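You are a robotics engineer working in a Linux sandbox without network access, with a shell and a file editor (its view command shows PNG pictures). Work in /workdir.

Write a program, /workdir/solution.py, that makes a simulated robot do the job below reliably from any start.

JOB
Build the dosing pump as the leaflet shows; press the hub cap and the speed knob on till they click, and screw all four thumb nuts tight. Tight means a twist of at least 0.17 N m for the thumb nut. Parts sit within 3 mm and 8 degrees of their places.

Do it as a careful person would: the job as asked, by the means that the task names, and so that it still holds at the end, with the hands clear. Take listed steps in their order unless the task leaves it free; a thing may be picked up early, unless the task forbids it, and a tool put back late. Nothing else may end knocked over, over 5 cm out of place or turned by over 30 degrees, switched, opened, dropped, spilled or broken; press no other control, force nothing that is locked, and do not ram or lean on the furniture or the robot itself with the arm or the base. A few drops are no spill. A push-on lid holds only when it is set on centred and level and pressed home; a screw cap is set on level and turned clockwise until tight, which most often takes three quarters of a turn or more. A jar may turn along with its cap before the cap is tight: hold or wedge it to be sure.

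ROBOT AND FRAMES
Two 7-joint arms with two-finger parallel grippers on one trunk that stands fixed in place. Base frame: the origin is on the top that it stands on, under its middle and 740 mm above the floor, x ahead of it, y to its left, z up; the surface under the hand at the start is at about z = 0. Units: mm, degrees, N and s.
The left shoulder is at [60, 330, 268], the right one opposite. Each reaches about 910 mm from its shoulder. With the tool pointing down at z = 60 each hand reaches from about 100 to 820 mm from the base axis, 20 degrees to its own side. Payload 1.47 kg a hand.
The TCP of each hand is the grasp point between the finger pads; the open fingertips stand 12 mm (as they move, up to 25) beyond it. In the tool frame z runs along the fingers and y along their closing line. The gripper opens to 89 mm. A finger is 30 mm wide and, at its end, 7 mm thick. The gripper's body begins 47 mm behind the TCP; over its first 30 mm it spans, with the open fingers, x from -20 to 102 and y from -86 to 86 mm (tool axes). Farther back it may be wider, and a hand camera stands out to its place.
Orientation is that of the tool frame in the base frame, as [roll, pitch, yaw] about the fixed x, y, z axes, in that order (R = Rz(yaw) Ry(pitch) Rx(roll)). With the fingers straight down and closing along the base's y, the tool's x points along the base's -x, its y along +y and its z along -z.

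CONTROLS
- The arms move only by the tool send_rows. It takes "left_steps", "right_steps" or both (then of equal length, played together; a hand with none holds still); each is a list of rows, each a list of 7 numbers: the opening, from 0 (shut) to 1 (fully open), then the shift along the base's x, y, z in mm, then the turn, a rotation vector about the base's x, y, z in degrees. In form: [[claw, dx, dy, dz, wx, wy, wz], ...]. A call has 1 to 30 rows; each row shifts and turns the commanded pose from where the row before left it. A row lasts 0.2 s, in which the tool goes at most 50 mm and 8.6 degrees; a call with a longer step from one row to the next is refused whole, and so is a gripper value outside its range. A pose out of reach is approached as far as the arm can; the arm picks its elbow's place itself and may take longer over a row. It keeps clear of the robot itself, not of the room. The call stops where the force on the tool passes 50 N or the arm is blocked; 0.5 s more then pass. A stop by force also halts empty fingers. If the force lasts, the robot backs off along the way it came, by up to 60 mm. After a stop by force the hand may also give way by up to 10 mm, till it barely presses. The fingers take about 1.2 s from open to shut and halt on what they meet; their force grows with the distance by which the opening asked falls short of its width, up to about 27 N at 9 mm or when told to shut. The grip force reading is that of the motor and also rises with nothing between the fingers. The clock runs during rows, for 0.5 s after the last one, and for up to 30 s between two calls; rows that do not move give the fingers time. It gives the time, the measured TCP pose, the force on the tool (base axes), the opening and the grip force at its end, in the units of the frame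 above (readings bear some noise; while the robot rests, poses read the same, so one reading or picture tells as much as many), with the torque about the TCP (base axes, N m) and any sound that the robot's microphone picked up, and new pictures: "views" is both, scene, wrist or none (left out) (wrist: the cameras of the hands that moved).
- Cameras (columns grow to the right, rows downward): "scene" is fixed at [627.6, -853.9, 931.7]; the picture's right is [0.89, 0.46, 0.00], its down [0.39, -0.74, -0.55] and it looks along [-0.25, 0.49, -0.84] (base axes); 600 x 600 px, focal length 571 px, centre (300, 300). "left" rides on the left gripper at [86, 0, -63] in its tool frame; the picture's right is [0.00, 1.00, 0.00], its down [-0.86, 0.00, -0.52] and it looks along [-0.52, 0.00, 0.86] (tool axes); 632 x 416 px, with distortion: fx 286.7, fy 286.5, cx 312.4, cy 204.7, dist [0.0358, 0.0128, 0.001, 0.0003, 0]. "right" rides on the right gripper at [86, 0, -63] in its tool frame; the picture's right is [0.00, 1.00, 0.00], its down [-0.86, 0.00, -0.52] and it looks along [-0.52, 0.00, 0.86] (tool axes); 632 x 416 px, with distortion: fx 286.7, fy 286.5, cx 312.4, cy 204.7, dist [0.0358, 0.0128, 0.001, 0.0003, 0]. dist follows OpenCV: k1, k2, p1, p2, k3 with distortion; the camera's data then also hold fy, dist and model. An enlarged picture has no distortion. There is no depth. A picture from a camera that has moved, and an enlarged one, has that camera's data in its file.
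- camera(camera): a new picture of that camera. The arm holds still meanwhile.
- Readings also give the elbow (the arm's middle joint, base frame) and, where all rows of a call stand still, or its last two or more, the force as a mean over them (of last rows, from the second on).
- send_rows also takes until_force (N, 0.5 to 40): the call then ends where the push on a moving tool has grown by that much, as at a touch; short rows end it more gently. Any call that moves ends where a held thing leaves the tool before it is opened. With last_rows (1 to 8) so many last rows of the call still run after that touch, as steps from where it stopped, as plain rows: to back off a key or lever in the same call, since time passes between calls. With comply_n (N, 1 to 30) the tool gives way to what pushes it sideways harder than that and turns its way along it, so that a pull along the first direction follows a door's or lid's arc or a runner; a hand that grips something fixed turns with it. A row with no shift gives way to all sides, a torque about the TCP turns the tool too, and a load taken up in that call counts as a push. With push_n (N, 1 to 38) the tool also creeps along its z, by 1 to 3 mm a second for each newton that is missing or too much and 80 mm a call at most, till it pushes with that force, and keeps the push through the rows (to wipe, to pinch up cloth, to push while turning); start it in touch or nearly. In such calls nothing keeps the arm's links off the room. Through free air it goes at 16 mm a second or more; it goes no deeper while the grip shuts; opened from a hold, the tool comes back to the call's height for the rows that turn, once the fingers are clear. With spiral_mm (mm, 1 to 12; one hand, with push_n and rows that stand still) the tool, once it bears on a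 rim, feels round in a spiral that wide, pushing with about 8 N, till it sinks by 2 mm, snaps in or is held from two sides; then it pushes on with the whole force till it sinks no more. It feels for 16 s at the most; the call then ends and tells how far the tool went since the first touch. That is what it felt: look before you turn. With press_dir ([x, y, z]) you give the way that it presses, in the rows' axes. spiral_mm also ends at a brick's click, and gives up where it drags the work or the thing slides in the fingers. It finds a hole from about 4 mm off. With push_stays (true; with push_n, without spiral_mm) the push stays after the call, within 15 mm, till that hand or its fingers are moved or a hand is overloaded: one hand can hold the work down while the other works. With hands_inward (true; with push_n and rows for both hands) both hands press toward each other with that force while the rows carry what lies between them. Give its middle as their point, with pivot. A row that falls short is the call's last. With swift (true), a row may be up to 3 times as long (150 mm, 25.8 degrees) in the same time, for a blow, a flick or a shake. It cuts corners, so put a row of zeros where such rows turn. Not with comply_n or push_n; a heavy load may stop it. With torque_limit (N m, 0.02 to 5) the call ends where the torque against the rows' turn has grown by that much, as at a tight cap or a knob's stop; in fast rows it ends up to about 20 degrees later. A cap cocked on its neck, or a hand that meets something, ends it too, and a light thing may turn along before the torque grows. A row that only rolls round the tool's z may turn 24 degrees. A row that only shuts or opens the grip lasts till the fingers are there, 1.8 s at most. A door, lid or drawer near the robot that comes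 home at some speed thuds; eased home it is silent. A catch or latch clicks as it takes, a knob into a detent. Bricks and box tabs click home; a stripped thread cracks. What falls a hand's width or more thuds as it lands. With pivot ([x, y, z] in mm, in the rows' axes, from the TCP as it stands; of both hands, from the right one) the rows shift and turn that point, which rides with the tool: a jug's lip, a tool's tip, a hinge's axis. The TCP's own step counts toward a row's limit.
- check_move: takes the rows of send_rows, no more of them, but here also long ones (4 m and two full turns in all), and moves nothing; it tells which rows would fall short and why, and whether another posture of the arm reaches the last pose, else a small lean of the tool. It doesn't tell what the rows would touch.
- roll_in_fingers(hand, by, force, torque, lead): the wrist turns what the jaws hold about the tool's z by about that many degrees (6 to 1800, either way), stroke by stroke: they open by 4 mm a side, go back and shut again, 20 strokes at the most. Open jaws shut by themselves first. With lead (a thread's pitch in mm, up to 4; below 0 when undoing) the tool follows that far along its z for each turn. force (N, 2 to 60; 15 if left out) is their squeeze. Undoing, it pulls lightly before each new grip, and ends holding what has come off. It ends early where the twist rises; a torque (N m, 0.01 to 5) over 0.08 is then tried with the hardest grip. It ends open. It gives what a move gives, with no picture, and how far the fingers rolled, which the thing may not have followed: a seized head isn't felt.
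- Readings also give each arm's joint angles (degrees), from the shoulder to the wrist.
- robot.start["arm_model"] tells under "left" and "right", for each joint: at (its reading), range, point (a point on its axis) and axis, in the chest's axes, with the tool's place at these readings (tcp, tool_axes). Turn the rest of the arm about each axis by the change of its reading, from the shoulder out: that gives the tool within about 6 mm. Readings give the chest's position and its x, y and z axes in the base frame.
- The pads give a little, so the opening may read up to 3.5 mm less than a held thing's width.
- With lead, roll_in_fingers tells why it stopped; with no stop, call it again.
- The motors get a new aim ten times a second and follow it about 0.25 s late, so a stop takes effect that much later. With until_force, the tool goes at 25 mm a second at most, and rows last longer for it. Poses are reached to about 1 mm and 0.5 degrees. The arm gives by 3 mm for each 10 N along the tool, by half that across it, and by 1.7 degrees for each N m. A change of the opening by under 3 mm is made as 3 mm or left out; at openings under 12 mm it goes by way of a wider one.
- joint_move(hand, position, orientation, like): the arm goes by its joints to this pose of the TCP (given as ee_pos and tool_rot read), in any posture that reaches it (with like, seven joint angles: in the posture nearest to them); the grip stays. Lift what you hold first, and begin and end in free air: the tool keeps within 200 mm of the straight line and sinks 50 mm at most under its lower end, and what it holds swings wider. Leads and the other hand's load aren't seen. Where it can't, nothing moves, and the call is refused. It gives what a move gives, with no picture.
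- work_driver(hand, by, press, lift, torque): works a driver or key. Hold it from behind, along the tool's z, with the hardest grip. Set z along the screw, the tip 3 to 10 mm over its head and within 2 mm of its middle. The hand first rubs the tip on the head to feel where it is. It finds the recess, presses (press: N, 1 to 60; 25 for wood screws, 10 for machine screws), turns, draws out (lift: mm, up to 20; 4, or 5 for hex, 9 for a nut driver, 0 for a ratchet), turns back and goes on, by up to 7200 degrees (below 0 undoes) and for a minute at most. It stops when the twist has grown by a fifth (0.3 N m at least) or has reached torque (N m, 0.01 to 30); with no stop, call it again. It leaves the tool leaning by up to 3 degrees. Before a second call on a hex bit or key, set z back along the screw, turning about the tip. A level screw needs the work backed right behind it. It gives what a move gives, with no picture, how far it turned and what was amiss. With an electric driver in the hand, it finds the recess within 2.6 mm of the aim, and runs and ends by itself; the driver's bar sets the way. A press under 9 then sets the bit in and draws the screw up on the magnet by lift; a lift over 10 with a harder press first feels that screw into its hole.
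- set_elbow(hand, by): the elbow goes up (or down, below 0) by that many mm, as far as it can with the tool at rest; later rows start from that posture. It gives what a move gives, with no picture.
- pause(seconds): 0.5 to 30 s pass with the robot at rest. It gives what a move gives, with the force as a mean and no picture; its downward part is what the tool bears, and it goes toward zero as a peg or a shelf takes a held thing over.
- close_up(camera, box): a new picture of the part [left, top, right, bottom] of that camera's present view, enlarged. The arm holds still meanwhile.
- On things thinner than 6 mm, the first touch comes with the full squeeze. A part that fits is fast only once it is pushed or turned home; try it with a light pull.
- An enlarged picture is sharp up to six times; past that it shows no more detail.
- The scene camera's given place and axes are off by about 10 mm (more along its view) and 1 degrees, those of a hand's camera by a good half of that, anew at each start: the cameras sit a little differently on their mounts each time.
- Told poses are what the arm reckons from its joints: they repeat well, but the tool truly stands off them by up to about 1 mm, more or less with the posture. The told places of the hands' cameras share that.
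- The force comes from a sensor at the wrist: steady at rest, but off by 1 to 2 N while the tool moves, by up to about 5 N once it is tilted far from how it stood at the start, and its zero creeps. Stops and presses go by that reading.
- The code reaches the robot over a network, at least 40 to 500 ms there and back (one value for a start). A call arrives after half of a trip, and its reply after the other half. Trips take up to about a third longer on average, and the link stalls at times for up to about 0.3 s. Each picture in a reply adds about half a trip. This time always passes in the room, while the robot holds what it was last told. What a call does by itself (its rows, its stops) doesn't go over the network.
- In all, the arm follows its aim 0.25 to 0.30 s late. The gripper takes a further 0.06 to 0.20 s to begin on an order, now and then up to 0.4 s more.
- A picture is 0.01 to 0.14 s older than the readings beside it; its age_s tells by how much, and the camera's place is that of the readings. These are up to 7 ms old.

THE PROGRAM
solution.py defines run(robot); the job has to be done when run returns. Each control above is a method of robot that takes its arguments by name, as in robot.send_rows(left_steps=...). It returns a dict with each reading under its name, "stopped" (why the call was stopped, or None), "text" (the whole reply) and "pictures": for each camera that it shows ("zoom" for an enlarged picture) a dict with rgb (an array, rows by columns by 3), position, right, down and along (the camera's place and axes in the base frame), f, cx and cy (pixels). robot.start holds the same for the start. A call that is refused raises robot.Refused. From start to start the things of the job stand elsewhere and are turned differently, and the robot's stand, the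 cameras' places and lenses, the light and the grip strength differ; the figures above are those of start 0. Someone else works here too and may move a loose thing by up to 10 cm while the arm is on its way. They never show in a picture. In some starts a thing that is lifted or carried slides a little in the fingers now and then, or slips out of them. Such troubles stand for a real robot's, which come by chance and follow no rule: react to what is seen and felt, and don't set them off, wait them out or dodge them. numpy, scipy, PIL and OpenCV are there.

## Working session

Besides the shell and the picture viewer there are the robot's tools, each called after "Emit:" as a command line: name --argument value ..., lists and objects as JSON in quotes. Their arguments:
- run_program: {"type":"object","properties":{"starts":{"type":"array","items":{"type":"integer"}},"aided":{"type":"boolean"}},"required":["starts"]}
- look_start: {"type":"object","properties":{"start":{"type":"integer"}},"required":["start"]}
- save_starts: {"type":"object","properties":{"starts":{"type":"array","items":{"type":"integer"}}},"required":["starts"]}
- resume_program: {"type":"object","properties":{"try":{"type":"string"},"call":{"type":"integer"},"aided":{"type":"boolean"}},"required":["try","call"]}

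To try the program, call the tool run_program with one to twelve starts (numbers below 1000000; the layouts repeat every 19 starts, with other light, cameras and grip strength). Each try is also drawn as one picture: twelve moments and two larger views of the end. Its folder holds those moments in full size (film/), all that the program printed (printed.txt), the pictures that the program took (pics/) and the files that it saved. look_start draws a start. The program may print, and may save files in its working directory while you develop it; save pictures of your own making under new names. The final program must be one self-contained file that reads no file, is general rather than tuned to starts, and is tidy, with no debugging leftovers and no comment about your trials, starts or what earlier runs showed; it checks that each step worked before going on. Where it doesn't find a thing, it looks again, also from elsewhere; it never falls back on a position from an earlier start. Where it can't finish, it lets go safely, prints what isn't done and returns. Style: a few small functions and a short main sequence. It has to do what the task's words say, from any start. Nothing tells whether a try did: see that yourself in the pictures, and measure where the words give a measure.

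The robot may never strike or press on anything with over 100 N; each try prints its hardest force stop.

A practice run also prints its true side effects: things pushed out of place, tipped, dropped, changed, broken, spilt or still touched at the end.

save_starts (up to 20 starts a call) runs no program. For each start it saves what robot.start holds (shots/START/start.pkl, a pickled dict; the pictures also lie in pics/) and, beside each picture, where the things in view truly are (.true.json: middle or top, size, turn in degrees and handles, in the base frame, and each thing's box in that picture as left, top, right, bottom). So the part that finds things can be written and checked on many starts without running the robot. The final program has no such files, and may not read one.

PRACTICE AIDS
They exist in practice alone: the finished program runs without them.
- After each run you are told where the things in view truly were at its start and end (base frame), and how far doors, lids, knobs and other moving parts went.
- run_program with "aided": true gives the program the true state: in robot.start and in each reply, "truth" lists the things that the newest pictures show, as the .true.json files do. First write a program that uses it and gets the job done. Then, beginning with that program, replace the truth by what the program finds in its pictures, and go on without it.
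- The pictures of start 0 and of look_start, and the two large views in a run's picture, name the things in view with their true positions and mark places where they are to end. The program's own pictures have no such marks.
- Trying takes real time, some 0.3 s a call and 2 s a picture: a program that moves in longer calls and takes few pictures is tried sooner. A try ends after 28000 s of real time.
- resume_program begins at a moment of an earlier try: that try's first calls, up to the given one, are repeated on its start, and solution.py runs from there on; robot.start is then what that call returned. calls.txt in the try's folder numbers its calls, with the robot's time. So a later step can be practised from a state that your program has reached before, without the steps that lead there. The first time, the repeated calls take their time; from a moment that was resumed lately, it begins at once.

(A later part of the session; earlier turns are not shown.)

```bash
cd /workdir; cat src/b_vision.py src/c_models.py
```

```text
# ---------------------------------------------------------------- seeing

def told_pose(picture):
    pose = frame(picture['position'])
    axes = np.column_stack([picture['right'], picture['down'], picture['along']])
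    pose[:3, :3] = Rotation.from_matrix(axes).as_matrix()
    return pose


class View:
    """A picture from a camera at a pose. Screens are the (shape, pose) pairs that hide things in it."""

    def __init__(self, picture, pose, screens=()):
        self.picture, self.pose, self.screens, self.blurred = picture, pose, list(screens), {}
        self.eye = pose[:3, 3]
        self.size = np.array(picture['rgb'].shape[1::-1])
        self.focal, self.centre = picture['f'], np.array([picture['cx'], picture['cy']])

    def stretch(self, flat):
        k1, k2 = self.picture.get('dist', (0, 0))[:2]
        square = np.minimum((flat ** 2).sum(-1, keepdims=True), 3)
        return 1 + k1 * square + k2 * square ** 2

    def project(self, points):
        local = apply(inv(self.pose), points)
        flat = local[..., :2] / np.maximum(local[..., 2:], 1e-3)
        return flat * self.stretch(flat) * self.focal + self.centre

    def rays(self, pixels):
        flat = bent = (np.asarray(pixels, float) - self.centre) / self.focal
        for _ in range(6):
            flat = bent / self.stretch(flat)
        return unit(flat @ self.pose[:3, :2].T + self.pose[:3, 2])

    def drop(self, rays, z):
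        """Where rays from the eye meet the level z."""
        return self.eye + rays * (z - self.eye[2]) / np.minimum(rays[..., 2:], -1e-3)

    def pixel(self, point):
        """The size of a pixel at that point."""
        return max((point - self.eye) @ self.pose[:3, 2], 1) / self.focal

    def inside(self, points):
        pixels = self.project(points)
        return ((pixels > 3) & (pixels < self.size - 3)).all(-1)

    def shows(self, points):
        seen = self.inside(points)
        for shape, pose in self.screens:
            seen[seen] = ~shape.hides(pose, points[seen], self.eye)
        return seen

    def uncovered(self, things, margin):
        """A mask of the picture without what these (shape, pose) pairs cover, grown by a margin in pixels."""
        mask = np.ones(self.size[::-1], np.uint8)
        for shape, pose in things:
            for skin in shape.skins:
                points = apply(pose, skin)
                local = apply(inv(self.pose), points)
                points = points[norm(local[:, :2], axis=1) < 4 * local[:, 2]]
                if len(points) > 2:
                    cv2.fillConvexPoly(mask, cv2.convexHull(self.project(points).astype(np.int32)), 0)
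        return cv2.erode(mask, np.ones((2 * margin + 1,) * 2, np.uint8), borderValue=0)

    def sample(self, grid, step):
        """The colours at a two-dimensional grid of points, smoothed to suit their spacing."""
        blur = round(max(.7, .6 * step / self.pixel(grid.reshape(-1, 3).mean(0))) * 3) / 3
        if blur not in self.blurred:
            self.blurred[blur] = cv2.GaussianBlur(self.picture['rgb'].astype(np.float32), (0, 0), blur)
        pixels = (self.project(grid) - .5).astype(np.float32)
        return cv2.remap(self.blurred[blur], pixels, None, cv2.INTER_LINEAR, borderMode=cv2.BORDER_REPLICATE)


def level_grid(centre, half, step):
    """Points on the level of the centre; x runs along the rows, y down the columns."""
    count = int(half / step)
    y, x = np.mgrid[-count:count + 1, -count:count + 1] * step
    return np.dstack([x, y, 0 * x]) + centre


def edge_field(colours):
    """For each pixel the edge's doubled direction, with a length that levels off at 1."""
    dx, dy = (cv2.Sobel(colours, cv2.CV_32F, *order, scale=1 / 8) for order in ((1, 0), (0, 1)))
    size = np.sqrt((dx * dx + dy * dy).sum(2, keepdims=True))
    return np.dstack([(dy * dy - dx * dx).sum(2), -2 * (dx * dy).sum(2)]) / (size * (size + 8) + 1e-6)


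def correlate(edges, cells, directions, lengths, count):
    """Slides an outline, given in cells from its middle, over an edge field; gives the best score and shift."""
    angles = 2 * np.arctan2(directions[:, 1], directions[:, 0])
    cells = np.clip(cells.round().astype(int) + count, 0, 2 * count)
    template = np.zeros((2 * count + 1, 2 * count + 1, 2), np.float32)
    np.add.at(template, (cells[:, 1], cells[:, 0]), np.c_[np.cos(angles), np.sin(angles)] * lengths[:, None])
    scores = cv2.matchTemplate(edges, template, cv2.TM_CCORR) / np.sqrt(lengths.sum() + 1)
    _, score, _, cell = cv2.minMaxLoc(scores)
    return score, np.append(np.array(cell) - len(scores) // 2, 0)


def search(shape, guesses, view, reach):
    """Slides each guessed pose sideways over the picture; gives the slid poses, the best match first."""
    centre = apply(guesses[0], shape.middle)
    step = max(view.pixel(centre), (min(shape.radius, 30) + reach) / 130)
    half = 1.4 * shape.radius
    edges = edge_field(view.sample(level_grid(centre, half + reach, step), step))
    matches = []
    for guess in guesses:
        points, directions, lengths = shape.outline(guess, view)
        flat, ahead = (view.drop(p - view.eye, centre[2]) - centre for p in (points, points + directions))
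        score, shift = correlate(edges, flat[:, :2] / step, ahead - flat, lengths, int(half / step))
        matches.append((score, nudged(guess, shift * step)))
    return [pose for _, pose in sorted(matches, key=lambda match: -match[0])]


def edges_across(view, points, normals, reach):
    """The offsets and strengths of the picture's edges along a short line through each point."""
    step = max(view.pixel(points.mean(0)), reach / 10)
    count = int(np.ceil(reach / step)) + 3
    offsets = np.arange(-count, count + 1) * step
    colours = view.sample(points[:, None] + offsets[:, None] * normals[:, None], step)
    slope = norm(colours[:, 2:] - colours[:, :-2], axis=2) / 2
    before, here, after = slope[:, :-2], slope[:, 1:-1], slope[:, 2:]
    peak = (here >= before) & (here > after)
    fine = np.where(peak, (after - before) / (2 * (2 * here - before - after) + 1e-6), 0)
    return offsets[2:-2] + fine * step, peak * here ** 2 / (here ** 2 + 16), step


@dataclass
class Fit:
    pose: np.ndarray
    share: float  # how much of the expected outline was found
    length: float  # how long that outline is

    @property
    def merit(self):
        return self.share * self.length ** .25


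def refine(shape, pose, views, leeway, reach=1.5):
    """Fits the pose to the edges. Leeway holds the likely shifts and turns as rows of six numbers."""
    leeway = np.diag(leeway) if np.ndim(leeway) == 1 else np.array(leeway)
    total, share, length = np.zeros(len(leeway)), 0, 0
    for span in (reach, reach / 2, .5, .3):
        middle, found = apply(pose, shape.middle), []
        for view in views:
            points, directions, lengths = shape.outline(pose, view)
            if len(points) > 5:
                normals = unit(np.cross(directions, points - view.eye))
                rates = np.c_[normals, np.radians(np.cross(points - middle, normals))] @ leeway.T
                found.append((rates, lengths, *edges_across(view, points, normals, 2 * span)))
        if not found:
            return Fit(pose, 0, 0)
        change, length = np.zeros(len(leeway)), sum(entry[1].sum() for entry in found)
        for _ in range(6):
            matrix, pull, share = np.eye(len(leeway)), -total, 0
            for rates, lengths, offsets, strengths, step in found:
                width = max(span / 2, .7 * step)
                near = strengths * np.exp(-.5 * ((offsets - (rates @ change)[:, None]) / width) ** 2)
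                aim = (near * offsets).sum(1) / (near.sum(1) + 1e-9)
                weights = near.max(1) * lengths
                share += weights.sum() / length
                matrix = matrix + rates.T @ (rates * weights[:, None]) / width ** 2 / 8
                pull = pull + rates.T @ (aim * weights) / width ** 2 / 8
            change = np.linalg.solve(matrix, pull)
        total += change
        move = change @ leeway
        pose = frame(middle + move[:3], move[3:]) @ frame(-middle) @ pose
    return Fit(pose, share, length)


def locate(shape, guesses, view, reach, leeway):
    """The best fit that any of the guessed poses leads to."""
    fits = [refine(shape, pose, [view], leeway) for pose in search(shape, guesses, view, reach)[:6]]
    return max(fits, key=lambda fit: fit.merit)


# ---------------------------------------------------------------- the pump; a part's origin is at its foot

DECK, SHAFT_TOP, STUD_TOP, DIAL_TOP = 62, 112, 138, 76  # heights on the motor, whose origin is under the shaft
DIAL_X, SLOT_X, BOARD = 94, 17.85, 12
STUDS = [(40, 40), (-40, 40), (-40, -40), (40, -40)]
PIN_PLACES = [tuple(polar(21, angle)[:2]) for angle in (90, 210, 330)]


def stud(x=0, y=0):
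    return lathe((3, 120), (3, STUD_TOP - 1), (2, STUD_TOP), x=x, y=y)


def disc(height, bore, through):
    top, foot = ([triangle(4.6, 7.05, z)] + [circle(bore, z, x, y) for x, y in PIN_PLACES] for z in (height, 0))
    return Shape([lathe((28.9, 0), (28.9, height))], top, foot if through else foot[:1])


def plate(height):
    return np.vstack([rounded_square(49.9, 6, z) for z in (0, height)])


def stud_holes(z):
    return [circle(3.65, z, x, y) for x, y in STUDS]


def slot_rim(x):
    half = [(4.85, -50), (4.85, -46.1), (7.85, -46.1), (7.85, -39.6), (4.85, -39.6), (4.85, -31)]
    return np.array([(x + dx, y, 56) for dx, y in half + [(-dx, y) for dx, y in half[::-1]]])


def barb(*profile):
    return apply(frame((0, 0, 12.2), 90 * X), lathe(*profile))


TICKS = [apply(at(DIAL_X, 0, DECK, angle), rectangle((17.85, 22.15), (-.5, .5), 0)) for angle in range(-30, 211, 30)]
MARKS = [rectangle((x - 8.1, x + 8.1), (-58.6, -51.4), DECK) for x in (-18, 18)]
DIAL_SHAFT = lathe((3, DECK), (3, DIAL_TOP - 1), (2, DIAL_TOP), x=DIAL_X)
DRIVE_SHAFT = np.vstack([triangle(4, 6.7, DECK), triangle(4, 6.7, SHAFT_TOP - .4), triangle(3.65, 6.5, SHAFT_TOP)])
MOTOR = Shape([box((-63.5, 123.5), (-61, 61), (0, DECK)), DRIVE_SHAFT, DIAL_SHAFT]
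              + [lathe((3, DECK), (3, STUD_TOP), x=x, y=y) for x, y in STUDS], TICKS + MARKS, spacing=2)
LANDMARKS = Shape([stud(x, y) for x, y in STUDS] + [DIAL_SHAFT], TICKS + MARKS)
DIAL = Shape([DIAL_SHAFT], TICKS)
SHAFT = Shape([DRIVE_SHAFT])
STUD = Shape([stud()])
WASHER = Shape([lathe((14.45, 0), (15.05, .6), (15.05, 3.4), (14.45, 4))], [circle(7.75, 4)], [circle(7.75, 0)])
DRIVE, KEEPER = disc(9, 4.45, False), disc(7, 4.75, True)
PIN = Shape([lathe((2.8, 0), (4, 1.2), (4, 34.8), (2.8, 36))])
ROLLER = Shape([lathe((8.4, 0), (9, .6), (9, 19.4), (8.4, 20))], [circle(5, 20)], [circle(5, 0)])
CAP = Shape([lathe((10.5, 0), (11, .5), (11, 12), (10, 13))], [], [circle(7.3, 0)])
HOUSING = Shape([plate(56)], [circle(33.5, 56), slot_rim(-SLOT_X), slot_rim(SLOT_X)] + stud_holes(56),
                [circle(33.5, 0)] + stud_holes(0), spacing=2)
FITTING = Shape([box((-8.8, 8.8), (-5.6, 5.6), (.3, 28.9)), box((-4, 4), (5.6, 11.7), (0, 29)),
                 box((-6.8, 6.8), (11.7, 16.4), (.3, 28.9)), barb((3.3, 5.6), (3.3, 10.8)),
                 barb((4.3, 10.8), (3.3, 15.7)), barb((4.3, 15.7), (2.9, 21.8))])
COVER = Shape([plate(4.8), lathe((11, 4.8), (11, 18.8), (9.7, 20))], stud_holes(4.8), spacing=2)
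NUT = Shape([lathe((12.5, 5.5), (12.5, 15.25), (11.9, 16)), lathe((6, 0), (6, 5.5))], [circle(4, 16)], [circle(4, 0)])
KNOB = Shape([lathe((14, 0), (14, 16.5), (12.5, 18))], [], [circle(3.6, 0)])
TRAY = Shape([box((-115, 115), (-105, 105), (0, BOARD))], spacing=4)
MAT = Shape([box((-90, 90), (-120, 120), (0, BOARD))], spacing=4)
LEAFLET = Shape([np.vstack([rectangle((-212, 212), (0, 160), 0), rectangle((-212, 212), (150, 160), 260)])], spacing=8)


# ---------------------------------------------------------------- the robot and its room

BASE = np.array([60., -330., 0.])  # the right arm's foot
TABLE = at(yaw=-45)  # x runs along the table's front edge, y toward the wall
TRUNK = Shape([lathe((52, 0), (52, 95)), box((-120, 73), (-30, 30), (90, 112)), lathe((25, 100), (25, 700))], spacing=6)
ARM_FOOT = Shape([lathe((65, 0), (65, 12)), lathe((48, 12), (48, 170)), box((-100, 0), (-30, 30), (0, 80))], spacing=6)
WALL = Shape([box((0, 1100), (520, 540), (0, 700))], spacing=20)


def on_table(points):
    along, back, _ = np.moveaxis(apply(inv(TABLE), points), -1, 0)
    return (abs(along - 520) < 540) & (abs(back - 95) < 335) & (norm((points - BASE)[..., :2], axis=-1) < 860)


def finger_reach(width):
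    """How far the fingertips stand beyond the TCP at this opening."""
    return np.sqrt(55 ** 2 - (width / 2 - 9) ** 2) - 29.9


@lru_cache
def fingers(width):
    """The fingers and their links in the tool's frame, a little oversize."""
    tip, inner = finger_reach(width) + 1.5, width / 2 - .7
    one = [np.vstack([rectangle((-17, 17), (inner, inner + thick), tip - back) for back, thick in ((0, 9), (46, 20))]),
           np.vstack([rectangle((-20, 20), (inner, inner + thick), tip - back) for back, thick in ((38, 40), (90, 60))])]
    return Shape(one + [solid * (1, -1, 1) for solid in one], spacing=8)
```

```bash
cd /workdir; cat src/d_survey.py src/e_hand.py src/f_kinds.py; cat w/build.py
```

```text
# ---------------------------------------------------------------- finding things in the overview pictures

OVERVIEW_MIDDLE, OVERVIEW_HALF = np.array([350., -335., 0.]), 620


def raised_points(views):
    """Printed features that two views share and that lie above the table."""
    sift, features, points = cv2.SIFT_create(1200, contrastThreshold=.025), [], []
    for view in views:
        grey = cv2.cvtColor(view.picture['rgb'], cv2.COLOR_RGB2GRAY)
        keys, looks = sift.detectAndCompute(grey, view.uncovered(view.screens, 6))
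        if keys:
            features.append((view.eye, view.rays([key.pt for key in keys]), unit(looks)))
    for (eye, rays, looks), (other_eye, other_rays, other_looks) in itertools.combinations(features, 2):
        baseline = other_eye - eye
        likeness = looks @ other_looks.T * (abs(unit(np.cross(rays, baseline)) @ other_rays.T) < .015)
        partners = likeness.argmax(1)
        normals = np.cross(rays, other_rays[partners])
        depths = (np.cross(baseline, other_rays[partners]) * normals).sum(1) / ((normals ** 2).sum(1) + 1e-9)
        sure = (likeness.max(1) > .85) & (likeness.argmax(0)[partners] == np.arange(len(rays))) & (depths > 120)
        points += [point for point in (eye + rays * depths[:, None])[sure] if 15 < point[2] < 265]
    points = np.reshape(points, (-1, 3))
    return points[np.unique((points / (20, 20, 200)).round(), axis=0, return_index=True)[1]]


def find_leaflet(views):
    """The leaflet's pose: the leaning plane that holds the most raised features."""
    points, planes = raised_points(views), []
    for yaw in range(-90, 1):
        along, back, up = apply(at(yaw=-yaw), points).T
        feet = back - up * np.tan(np.radians(30))
        planes += [(along[abs(feet - foot) < 4], yaw, foot) for foot in feet]
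    along, yaw, foot = max(planes, key=lambda plane: len(plane[0]), default=((), 0, 0))
    if len(along) < 10:
        raise Trouble('the leaflet was not found')
    guesses = [at(yaw=yaw) @ at(np.median(along) + shift, foot) for shift in range(-140, 141, 10)]
    return max((refine(LEAFLET, guess, views, [6, 3, 0, 0, 0, 1], 5) for guess in guesses),
               key=lambda fit: fit.share * fit.length).pose


def mosaic(views, known, z, step, measure):
    """A measure of the colours in all views, laid onto the level z, without what the known things cover."""
    grid = level_grid(OVERVIEW_MIDDLE + z * Z, OVERVIEW_HALF, step)
    total, weights = 0, 1e-4
    for view in views:
        pixels = view.project(grid).astype(np.float32)
        free = cv2.remap(view.uncovered(view.screens + known, 3), pixels, None, cv2.INTER_NEAREST)
        weight = (free * unit(view.eye - grid)[..., 2] ** 12)[..., None]
        total, weights = total + weight * np.atleast_3d(measure(view.sample(grid, step))), weights + weight
    return (total / weights * on_table(grid)[..., None]).astype(np.float32), grid


def find_large(shape, z, foot, views, known, period=360):
    """The likeliest pose of a large thing, by the edges of its face at the height z over its foot."""
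    step = shape.radius / 40
    edges, _ = mosaic(views, known, foot + z, step, edge_field)
    face = shape.sharp & (abs(shape.points[:, 2] - z) < .1)
    matches = []
    for yaw in np.arange(0, period, 3):
        pose = at(yaw=yaw) @ frame(-shape.middle * (1, 1, 0))
        spans = apply(at(yaw=yaw), shape.spans[face])
        score, shift = correlate(edges, apply(pose, shape.points[face])[:, :2] / step, spans, norm(spans, axis=1), 40)
        matches.append((score, nudged(pose, OVERVIEW_MIDDLE + shift * step + foot * Z)))
    return refine(shape, max(matches, key=lambda match: match[0])[1], views, [4, 4, 0, 0, 0, 3], 4).pose


def peaks(score, grid, least, count):
    """The grid's points with the highest scores, at least 22 mm apart."""
    spots = []
    while score.max() > least and len(spots) < count:
        spots.append(grid.reshape(-1, 3)[score.argmax()])
        score = score * (norm(grid - spots[-1], axis=2) > 22)
    return spots


def painted(colours, paint):
    """1 where white-balanced colours have this paint: a range of hues, or None for something small and dark."""
    hue, saturation, value = cv2.split(cv2.cvtColor(colours.astype(np.float32), cv2.COLOR_RGB2HSV))
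    if paint is None:
        surround = cv2.morphologyEx(value, cv2.MORPH_CLOSE, np.ones((31, 31)))
        return ((value < .5 * surround) & (saturation < .35)).astype(np.float32)
    return ((abs(wrap(hue - np.mean(paint))) < np.ptp(paint) / 2) & (saturation > .33) & (value > 25)).astype(np.float32)


def painted_spots(views, known, z, paint, balance):
    share, grid = mosaic(views, known, z, 2, lambda colours: painted(colours * balance, paint))
    return peaks(cv2.GaussianBlur(share, (0, 0), 3), grid, .15, 12)


def outlined_spots(views, known, z):
    """Places with closed outlines that belong to nothing known, the clearest first."""
    edges, grid = mosaic(views, known, z, 1.3, edge_field)
    edges *= np.maximum(1 - .3 / (norm(edges, axis=2, keepdims=True) + 1e-6), 0)
    all_edges, straight = (cv2.GaussianBlur(part, (0, 0), 6) for part in (norm(edges, axis=2), edges))
    return peaks(all_edges - norm(straight, axis=2), grid, .005, 20)


# ---------------------------------------------------------------- the hand

GAP = 4  # between an open finger and the part


def tool_pose(position, yaw, tilt=0):
    """The fingers point down with the camera behind the yaw's direction; a tilt swings them to its side."""
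    return frame(position, yaw * Z) @ frame(turn=(tilt + 180) * Y)


def backed(pose, distance):
    return pose @ at(z=-distance)


def raised(pose, distance):
    return nudged(pose, distance * Z)


def wrist(pose):
    """Where the wrist is, seen from the arm's foot, and how far it is rolled; 180 is the middle of its range."""
    place = backed(pose, 300)[:3, 3] - BASE
    return norm(place[:2]), heading(place), (heading(pose[:, 1]) - 90 - heading(place)) % 360


def strain(pose):
    """How awkward a pose is for the arm."""
    radius, _, roll = wrist(pose)
    return (abs(roll - 180) / 130) ** 6 + max(0, 215 - radius, radius - 700) / 8


def hand_boxes(width):
    """The room that the hand takes while it opens from this width: x from, x to, |y| from, |y| to, z up to."""
    tip, inner, outer = max(finger_reach(width), finger_reach(width + 2 * GAP)), width / 2, width / 2 + GAP
    return [(-15, 15, inner, outer + 8, tip), (-15, 15, inner, outer + 12, tip - 8),
            (-15, 15, inner, outer + 18, tip - 25), (-20, 20, inner, outer + 33, tip - 46),
            (-20, 20, 0, max(outer + 42, 52), -47), (0, 102, 0, 24, -47), (-42, 42, 0, 55, -77), (-70, 70, 0, 70, -210)]


def clearance(points, pose, boxes, ahead=1):
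    """The least sideways gap between the points and the hand as it goes that far ahead along its z."""
    corners = [(x, side * y, z) for *xs, _, y, z in boxes for x in xs for side in (-1, 1)]
    if apply(pose, corners)[:, 2].min() < min(ahead, 1):
        return -1
    x, y, z = apply(inv(pose), points).T
    near = (abs(x) < 130) & (abs(y) < 120) & (z > -380)
    x, y, z = x[near], abs(y[near]), z[near]
    return min(np.max([x0 - x, x - x1, y0 - y, y - y1], axis=0)[z < end + ahead].min(initial=25)
               for x0, x1, y0, y1, end in boxes)


def swing(start, goal, height=None, ramp=.25, spacing=20):
    """Poses from start to goal that go round the arm's foot, by way of a height."""
    (_, start_angle, start_roll), (_, goal_angle, goal_roll) = wrist(start), wrist(goal)
    yaw = wrap(goal_angle - start_angle) + goal_roll - start_roll
    tipping = turn_between(start, nudged(goal, turn=-yaw * Z))
    a, b = start[:3, 3] - BASE, goal[:3, 3] - BASE
    sweep = wrap(heading(b) - heading(a))
    steps = max(norm(b - a) + abs(np.radians(sweep)) * 100, (abs(yaw) + norm(tipping)) * 5) / spacing
    stages = [(0, a[2]), (1, b[2])] if height is None else [(0, a[2]), (ramp, height), (1 - ramp, height), (1, b[2])]
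    path = []
    for first, last in zip(np.array(stages), np.array(stages[1:])):
        count = int(np.ceil(np.hypot((last[0] - first[0]) * steps, (last[1] - first[1]) / spacing)))
        for share, z in np.linspace(first, last, count + 1)[1:]:
            pose = nudged(nudged(start, turn=tipping * share), turn=yaw * share * Z)
            pose[:3, 3] = BASE + polar(np.interp(share, (0, 1), (norm(a[:2]), norm(b[:2]))), heading(a) + sweep * share, z)
            path.append(pose)
    return path[:-1] + [goal]


class Hand:
    """The right hand, its camera, and what it holds."""

    def __init__(self, robot):
        self.robot, self.claw, self.mount, self.heard = robot, 1., np.eye(4), ''
        self.read(robot.start)
        self.lens = robot.start['pictures']['right']
        self.camera = inv(self.pose) @ told_pose(self.lens)

    def read(self, reply):
        self.pose = frame(reply['right_ee_pos'])
        self.pose[:3, :3] = Rotation.from_euler('xyz', reply['right_tool_rot'], degrees=True).as_matrix()
        self.width, self.force = reply['right_width'], np.array(reply['right_ft_force'])
        self.heard += reply['text']
        return reply['stopped']

    def rows(self, path, step, turn):
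        rows = []
        for start, end in zip([self.pose] + path, path):
            move = np.r_[end[:3, 3] - start[:3, 3], turn_between(start, end)]
            count = int(max(norm(move[:3]) / step, norm(move[3:]) / turn)) + 1
            rows += [[self.claw, *(move / count).tolist()]] * count
        return rows

    def send(self, rows, **options):
        """Plays the rows; gives the reason if they were stopped."""
        for first in range(0, len(rows), 30):
            stopped = self.read(self.robot.send_rows(right_steps=rows[first:first + 30], **options))
            if stopped:
                return stopped
        return None

    def follow(self, path, step=48):
        stopped = self.send(self.rows(path, step, 8.4))
        if stopped or norm(self.pose[:3, 3] - path[-1][:3, 3]) > 6 or norm(turn_between(self.pose, path[-1])) > 4:
            raise Trouble(stopped or 'the arm fell short')

    def feel(self, goal, step=2.5, force=5):
        """Goes straight to the goal, or until it meets something; gives the distance that is left."""
        self.send(self.rows([goal], step, 1.5), until_force=force)
        return norm(self.pose[:3, 3] - goal[:3, 3])

    def grip(self, width):
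        self.claw = float(np.clip(width / 88.8, 0, 1))
        self.send([[self.claw] + [0.] * 6] * 2)

    def reaches(self, path):
        return 'short' not in self.robot.check_move(right_steps=self.rows(path, 2000, 170))['text']

    def foresee(self, pose, screens=()):
        """The view that the camera would have from this pose of the tool."""
        return View(self.lens, pose @ self.camera @ self.mount, screens)

    def look(self, point=None, radius=None, screens=()):
        """A new picture, enlarged around a point if one is given."""
        if point is None:
            picture = self.robot.camera(camera='right')['pictures']['right']
        else:
            whole = self.foresee(self.pose)
            half = np.clip(radius / whole.pixel(point), 36, 200)
            middle = np.clip(whole.project(point), half, whole.size - half)
            area = [int(value) for value in (*(middle - half), *(middle + half))]
            picture = self.robot.close_up(camera='right', box=area)['pictures']['zoom']
        return View(picture, told_pose(picture) @ self.mount, [(fingers(round(self.width)), self.pose), *screens])


def park_left_arm(robot):
    place, rows = np.array(robot.start['left_ee_pos'], float), []
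    for goal in (np.array([*place[:2], max(place[2], 400)]), np.array([230, 170, 560])):
        count = int(norm(goal - place) / 45) + 1
        rows += [[1., *((goal - place) / count).tolist(), 0., 0., 0.]] * count
        place = goal
    robot.send_rows(left_steps=rows)


# ---------------------------------------------------------------- the kinds of parts and how they are gripped

ROUND = range(0, 360, 15)


@dataclass
class Grip:
    pose: np.ndarray  # of the tool, in the part's frame
    width: float
    cost: float = 0


def grips(width, tips, yaws=(0,), offsets=((0, 0),), cost=0):
    """Grips from above with the fingertips at these heights; those listed first are preferred."""
    return [Grip(at(yaw=yaw) @ tool_pose((x, y, tip + finger_reach(width)), 0), width, cost + .4 * i + .3 * j)
            for i, tip in enumerate(tips) for j, (x, y) in enumerate(offsets) for yaw in yaws]


@dataclass(eq=False)
class Kind:
    name: str
    shape: Shape
    grips: list
    turns: tuple = ROUND  # the turns about its axis that leave it looking the same
    paint: tuple = ()  # its range of hues; None for black
    count: int = 1
    two_way: bool = False  # either end may be up
    face: float = 0  # on a large part, the height of the face by which it is found

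    def attitudes(self):
        """The ways in which it can rest on a table."""
        period = 360 // len(self.turns)
        yaws = [0] if self.turns is ROUND else range(0, period, 6)
        tips = [0] if self.two_way or self.face else [0, 180]
        poses = [at(yaw=yaw) @ frame(turn=tip * X) for tip in tips for yaw in yaws]
        if np.ptp(self.shape.corners[:, 2]) > 10 and not self.face:
            sides = [90 * X] if self.turns is ROUND else [90 * X, 90 * Y, -90 * Y]
            poses += [at(yaw=yaw) @ frame(turn=side) for side in sides for yaw in range(0, 180 if self.two_way else 360, 10)]
        return poses


@dataclass(eq=False)
class Thing:
    shape: Shape
    pose: np.ndarray
    kind: Kind = None

    @property
    def middle(self):
        return apply(self.pose, self.shape.middle)


BESIDE = ((0, 0), (5, 0), (-5, 0))
THIRDS, DISC_YAWS = (0, 120, 240), range(0, 120, 15)
FITTING_GRIPS = [Grip(tool_pose((0, -10, tip + finger_reach(17.6)), yaw), 17.6, cost)
                 for tip, cost in ((9, 0), (15, .5)) for yaw in (90, 270)]
WALL_GRIPS = [Grip(at(yaw=yaw) @ tool_pose((0, 40, 44 + finger_reach(20)), turn), 20)
              for yaw in (0, 90, 270) for turn in (0, 180)]
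YELLOW = (30, 75)

THRUST_WASHER = Kind('thrust washer', WASHER, grips(30, (-1, .8)), two_way=True)
DRIVE_DISC = Kind('drive disc', DRIVE, grips(58, (0, 1.5), DISC_YAWS), THIRDS, None)
ROLLER_PIN = Kind('roller pin', PIN, grips(8, (20,), offsets=BESIDE), count=3, two_way=True)
YELLOW_ROLLER = Kind('roller', ROLLER, grips(18, (6, 13.5), offsets=BESIDE), paint=YELLOW, count=3, two_way=True)
KEEPER_DISC = Kind('keeper disc', KEEPER, grips(58, (1.2,), DISC_YAWS), THIRDS, (12, 34))
HUB_CAP = Kind('hub cap', CAP, grips(22, (4,), offsets=BESIDE), paint=(85, 170))
TRACK_HOUSING = Kind('track housing', HOUSING, WALL_GRIPS, (0,), face=56)
INLET = Kind('inlet fitting', FITTING, FITTING_GRIPS, (0,), (185, 235))
OUTLET = Kind('outlet fitting', FITTING, FITTING_GRIPS, (0,), (-20, 12))
PUMP_COVER = Kind('cover', COVER, grips(22, (7,), range(0, 90, 15)), (0, 90, 180, 270), face=4.8)
THUMB_NUT = Kind('thumb nut', NUT, grips(25, (5,), offsets=BESIDE), paint=YELLOW, count=4)
SPEED_KNOB = Kind('speed knob', KNOB, grips(28, (4, 9), offsets=BESIDE), paint=None)
KINDS = [TRACK_HOUSING, PUMP_COVER, KEEPER_DISC, DRIVE_DISC, THRUST_WASHER, ROLLER_PIN,
         INLET, OUTLET, HUB_CAP, THUMB_NUT, YELLOW_ROLLER, SPEED_KNOB]
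TRAY_PLACES = [(DRIVE_DISC, (-75, 55, 20)), (KEEPER_DISC, (0, 55, 20)), (THRUST_WASHER, (70, 55, 20)),
               (ROLLER_PIN, (-75, -15, 4)), (ROLLER_PIN, (-25, -15, 4)), (ROLLER_PIN, (25, -15, 4))]

import glob
open('/workdir/w/pump.py','w').write(''.join(open(f).read() for f in sorted(glob.glob('/workdir/src/*.py'))))
```

View /workdir/start0/pics/000_scene.png

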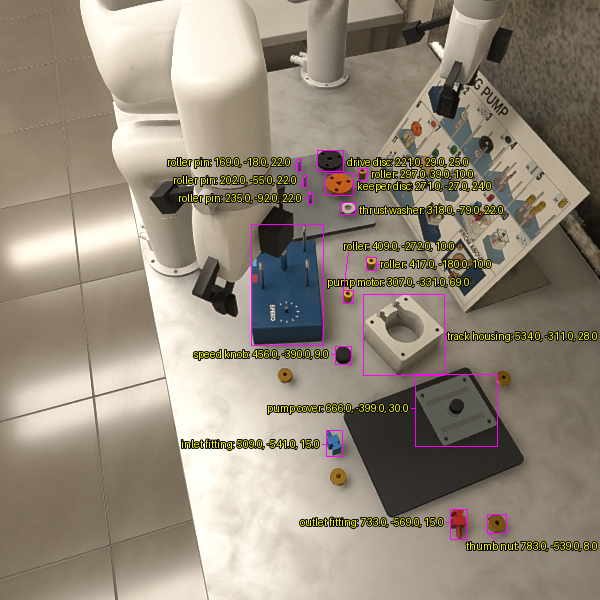

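```bash
cd /workdir; cat w/surv.py w/draw.py w/mont.py w/cal0.py; ls runs/009_start12 runs/009_start12/pics | head -80; cat w/t_spot.py
```

```text
import sys; sys.path.insert(0,'/workdir/w')
import pickle,glob,time
from pump import *
from mont import mont
from draw import draw
np.set_printoptions(suppress=True,precision=1,linewidth=200)
L=pickle.load(open('/workdir/w/layouts.pkl','rb'))
def load(s):
    f=sorted(glob.glob(f'/workdir/runs/00[456]_start{s}/log.pkl'))[-1]
    log=pickle.load(open(f,'rb'))[:7]
    try: c=pickle.load(open(f'/workdir/w/cal{s}.pkl','rb')); m=frame(c[:3],c[3:6])
    except: m=np.eye(4)
    return log,m
def T(s,n,i=0):
    t=[t for t in L[s] if t['name']==n][i]; return at(*t['centre'][:2],t['foot_top_z'][0],t['yaw'])
import numpy as np,cv2
def draw(view,items,scale=1,text=''):
    im=np.ascontiguousarray(view.picture['rgb'][...,::-1])
    if scale!=1: im=cv2.resize(im,None,fx=scale,fy=scale,interpolation=cv2.INTER_CUBIC)
    for k,(shape,pose) in enumerate(items):
        p,_,_=shape.outline(pose,view)
        for u in view.project(p)*scale-.5:
            cv2.circle(im,tuple(int(a) for a in (u*16).round()),10,[(0,255,0),(255,0,255),(0,0,255)][k%3],-1,cv2.LINE_AA,4)
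    if text: cv2.putText(im,text,(4,im.shape[0]-8),0,.55,(255,0,255),2)
    return im
import sys,cv2,numpy as np,glob
def mont(files,out,cols=3,scale=1.0,label=True):
    ims=[]
    for f in files:
        im=cv2.imread(f) if isinstance(f,str) else f
        ims.append((f if isinstance(f,str) else '',im))
    H=max(i.shape[0] for _,i in ims);W=max(i.shape[1] for _,i in ims)
    rows=(len(ims)+cols-1)//cols
    M=np.zeros((rows*H,cols*W,3),np.uint8)
    for k,(f,im) in enumerate(ims):
        y,x=k//cols*H,k%cols*W
        M[y:y+im.shape[0],x:x+im.shape[1]]=im
        if label and f: cv2.putText(M,f.split('/')[-1][:-4],(x+3,y+14),0,.5,(255,0,255),1)
    if scale!=1: M=cv2.resize(M,None,fx=scale,fy=scale,interpolation=cv2.INTER_AREA)
    cv2.imwrite(out,M)
if __name__=='__main__':
    mont(sys.argv[4:],sys.argv[1],int(sys.argv[2]),float(sys.argv[3]))
import sys; sys.path.insert(0,'w')
import pickle,numpy as np,cv2
from scipy.optimize import least_squares
from scipy.spatial.transform import Rotation as Rot
from geo import *; from lib import rz
L=pickle.load(open('w/layouts.pkl','rb'))
def corrected(pic,m):
    A=axes(pic); q=dict(pic); q['position']=pic['position']+m[:3]@A
    A2=(A.T@Rot.from_rotvec(m[3:6],degrees=True).as_matrix()).T
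    q['right'],q['down'],q['along']=A2; return q
def ortho(pic,c,R,half,s,z):
    g=np.mgrid[half[1]:-half[1]:-1/s,-half[0]:half[0]:1/s]; P=np.stack([g[1],g[0],0*g[0]+z],-1).reshape(-1,3)@R.T+c
    uv=project(pic,P).reshape(*g.shape[1:],2).astype(np.float32)-.5
    return cv2.remap(pic['rgb'],uv[...,0],uv[...,1],cv2.INTER_CUBIC)
if __name__=='__main__':
  for s in (11,12,18):
    log=pickle.load(open(f'runs/007_start{s}/log.pkl','rb'))[:32]
    m=[t for t in L[s] if t['name']=='pump motor'][0]; M=np.array(m['centre']); M[2]=0; Rm=rz(m['yaw'])
    nom=[(65+20.5*np.cos(a),20.5*np.sin(a)) for a in np.radians(np.arange(0,360,30))]+[(-48,-56),(-12,-56)]
    nom=np.array(nom); obs=[]
    for k,e in enumerate(log):
        pic=e['pic']; rgb=pic['rgb'].astype(np.float32)
        if pic['f']<600 and 0: continue
        g=rgb[...,1]+rgb[...,0]; sc=pic['f']/np.linalg.norm(pic['position']-M-[0,0,60])
        th=cv2.morphologyEx(g,cv2.MORPH_TOPHAT,np.ones((int(sc*4)|1,)*2,np.uint8))
        uv=project(pic,np.c_[nom[:12],np.full(12,55)]@Rm.T+M)
        n,lab,st,ce=cv2.connectedComponentsWithStats((th>60).astype(np.uint8))
        c=[]
        for i in range(1,n):
            if 2<st[i,4]/sc**2<14:
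                w=cv2.dilate((lab==i).astype(np.uint8),np.ones((3,3)))*np.maximum(th-15,0); yy,xx=np.mgrid[:g.shape[0],:g.shape[1]]
                c.append([(w*xx).sum()/w.sum()+.5,(w*yy).sum()/w.sum()+.5])
        if len(c)<6: continue
        c=np.array(c); best=max(((np.linalg.norm(uv[:,None]+(p-q)-c,axis=2).min(1)<1.3*sc).sum()-np.linalg.norm(p-q)/sc*.01,tuple(p-q)) for p in c for q in uv if np.linalg.norm(p-q)<14*sc) if any(np.linalg.norm(p-q)<14*sc for p in c for q in uv) else (0,0)
        if best[0]<6.5: continue
        D=np.linalg.norm(uv[:,None]+best[1]-c,axis=2)
        obs+=[(k,j,c[D[j].argmin()]) for j in (11,0,1,2,3,4,5,6,7) if D[j].min()<1.3*sc]
    def res(x):
        r=[];C={}
        for k,j,c in obs:
            if k not in C: C[k]=corrected(log[k]['pic'],x)
            a=np.radians(30*j); P=rz(x[9])@[x[10]*np.cos(a),x[10]*np.sin(a),0]+x[6:9]
            off=x[11:13] if 'dist' in C[k] else 0
            r.append((project(C[k],P)[0]+off-c)/C[k]['f']*np.linalg.norm(P-C[k]['position']))
        return np.ravel(r)
    x0=np.r_[np.zeros(6),M+Rm@[65,0,60],m['yaw'],22.5,0,0]
    o=least_squares(res,x0,loss='soft_l1',f_scale=.3); r=res(o.x).reshape(-1,2)
    print(s,len(obs),'mount',o.x[:6].round(2),'dial',(Rm.T@(o.x[6:9]-M)).round(2),'yaw',(o.x[9]-m['yaw']).round(2),'r',o.x[10].round(3),'off',o.x[11:].round(2),'rms',r.std().round(3), 'ticks',np.bincount([j for _,j,_ in obs]))
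    print('  ',{k:tuple(r[[i for i,ob in enumerate(obs) if ob[0]==k]].mean(0).round(2).tolist()) for k in sorted({ob[0] for ob in obs})})
    pickle.dump(o.x,open(f'w/cal{s}.pkl','wb'))
def grid(im,half,s,step=10):
    im=np.ascontiguousarray(im[...,::-1]); o=im.copy()
    for x in np.arange(-(half[0]//step)*step,half[0],step):
        u=int(round((x+half[0])*s)); cv2.line(o,(u,0),(u,im.shape[0]),(255,0,255),1); cv2.putText(im,'%g'%x,(u+2,12),0,.4,(0,255,0),1)
    for y in np.arange(-(half[1]//step)*step,half[1],step):
        v=int(round((half[1]-y)*s)); cv2.line(o,(0,v),(im.shape[1],v),(255,0,255),1); cv2.putText(im,'%g'%y,(2,v-2),0,.4,(0,255,0),1)
    return cv2.addWeighted(im,.7,o,.3,0)
runs/009_start12:
calls.txt
film
film.png
log.pkl
log.txt
pics
printed.txt
solution.py

runs/009_start12/pics:
000_left.json
000_left.png
000_right.json
000_right.png
000_scene.json
000_scene.png
009_zoom.json
009_zoom.png
012_zoom.json
012_zoom.png
014_zoom.json
014_zoom.png
017_zoom.json
017_zoom.png
022_zoom.json
022_zoom.png
024_zoom.json
024_zoom.png
027_zoom.json
027_zoom.png
030_zoom.json
030_zoom.png
035_zoom.json
035_zoom.png
037_zoom.json
037_zoom.png
040_zoom.json
040_zoom.png
042_zoom.json
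042_zoom.png
047_zoom.json
047_zoom.png
050_zoom.json
050_zoom.png
052_zoom.json
052_zoom.png
055_zoom.json
055_zoom.png
060_zoom.json
060_zoom.png
062_zoom.json
062_zoom.png
065_zoom.json
065_zoom.png
068_zoom.json
068_zoom.png
073_zoom.json
073_zoom.png
075_zoom.json
075_zoom.png
078_zoom.json
078_zoom.png
080_zoom.json
080_zoom.png
085_zoom.json
085_zoom.png
087_zoom.json
087_zoom.png
090_zoom.json
090_zoom.png
092_zoom.json
092_zoom.png
097_zoom.json
097_zoom.png
099_zoom.json
099_zoom.png
102_zoom.json
102_zoom.png
104_zoom.json
import sys; sys.path.insert(0,'/workdir/w')
from surv import *
ims=[]
for s in map(int,sys.argv[1:]):
    log,m=load(s); t=time.time()
    V=[View(e['pic'],m,[(fingers(89),frame(e['p'])@np.block([[e['R'],np.zeros((3,1))],[np.zeros((1,3)),1]]))]) for e in log]
    lf,r=pickle.load(open(f'w/large{s}.pkl','rb'))
    known=[(TRUNK,np.eye(4)),(ARM_FOOT,frame(BASE)),(LEAFLET,lf),(MOTOR,r['pump motor']),(HOUSING,r['track housing']),(COVER,r['pump cover'])]
    known+=[(sh,T(s,n)) for sh,n in ((WASHER,'thrust washer'),(KEEPER,'keeper disc'),(DRIVE,'drive disc'))]+[(PIN,T(s,'roller pin',i)) for i in range(3)]
    spots,st=unexplained_spots(V,known,[(TRAY,r['tray']),(MAT,r['mat'])])
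    parts=[t for t in L[s] if t['size'][0]<29 and 'pin' not in t['name']]
    S=np.array([p for _,p in spots]); txt=[]; used=np.zeros(len(S),bool)
    for p in parts:
        d=norm(S[:,:2]-p['centre'][:2],axis=1); used|=d<p['size'][0]/2+14
        if p['size'][0]<50: txt.append((spots[d.argmin()][0] if d.min()<20 else 0,p['name'][-6:],d.min()))
    print(s,len(S),'weak',[(round(a,3),b,round(c)) for a,b,c in sorted(txt)[:3]],'other',[round(spots[i][0],3) for i in np.where(~used)[0]][:10],'nuts',sum('nut' in p['name'] for p in parts),round(time.time()-t,1))
    im=cv2.cvtColor((st*255).astype(np.uint8),cv2.COLOR_GRAY2BGR)
    for (pk,p),u in zip(spots,used): cv2.circle(im,tuple(int(a) for a in (p-OVERVIEW_MIDDLE)[:2]/1.3+476),16,(0,255,0) if u else (0,0,255),1)
    for p in parts: cv2.circle(im,tuple(int(a) for a in (p['centre']-OVERVIEW_MIDDLE)[:2]/1.3+476),2,(255,0,255),-1)
    ims.append(cv2.warpAffine(im[::-1],cv2.getRotationMatrix2D((476,476),45,1),(953,953))[150:750])
if len(ims)<=6: mont(ims,'w/m1.png',2,.9)
```

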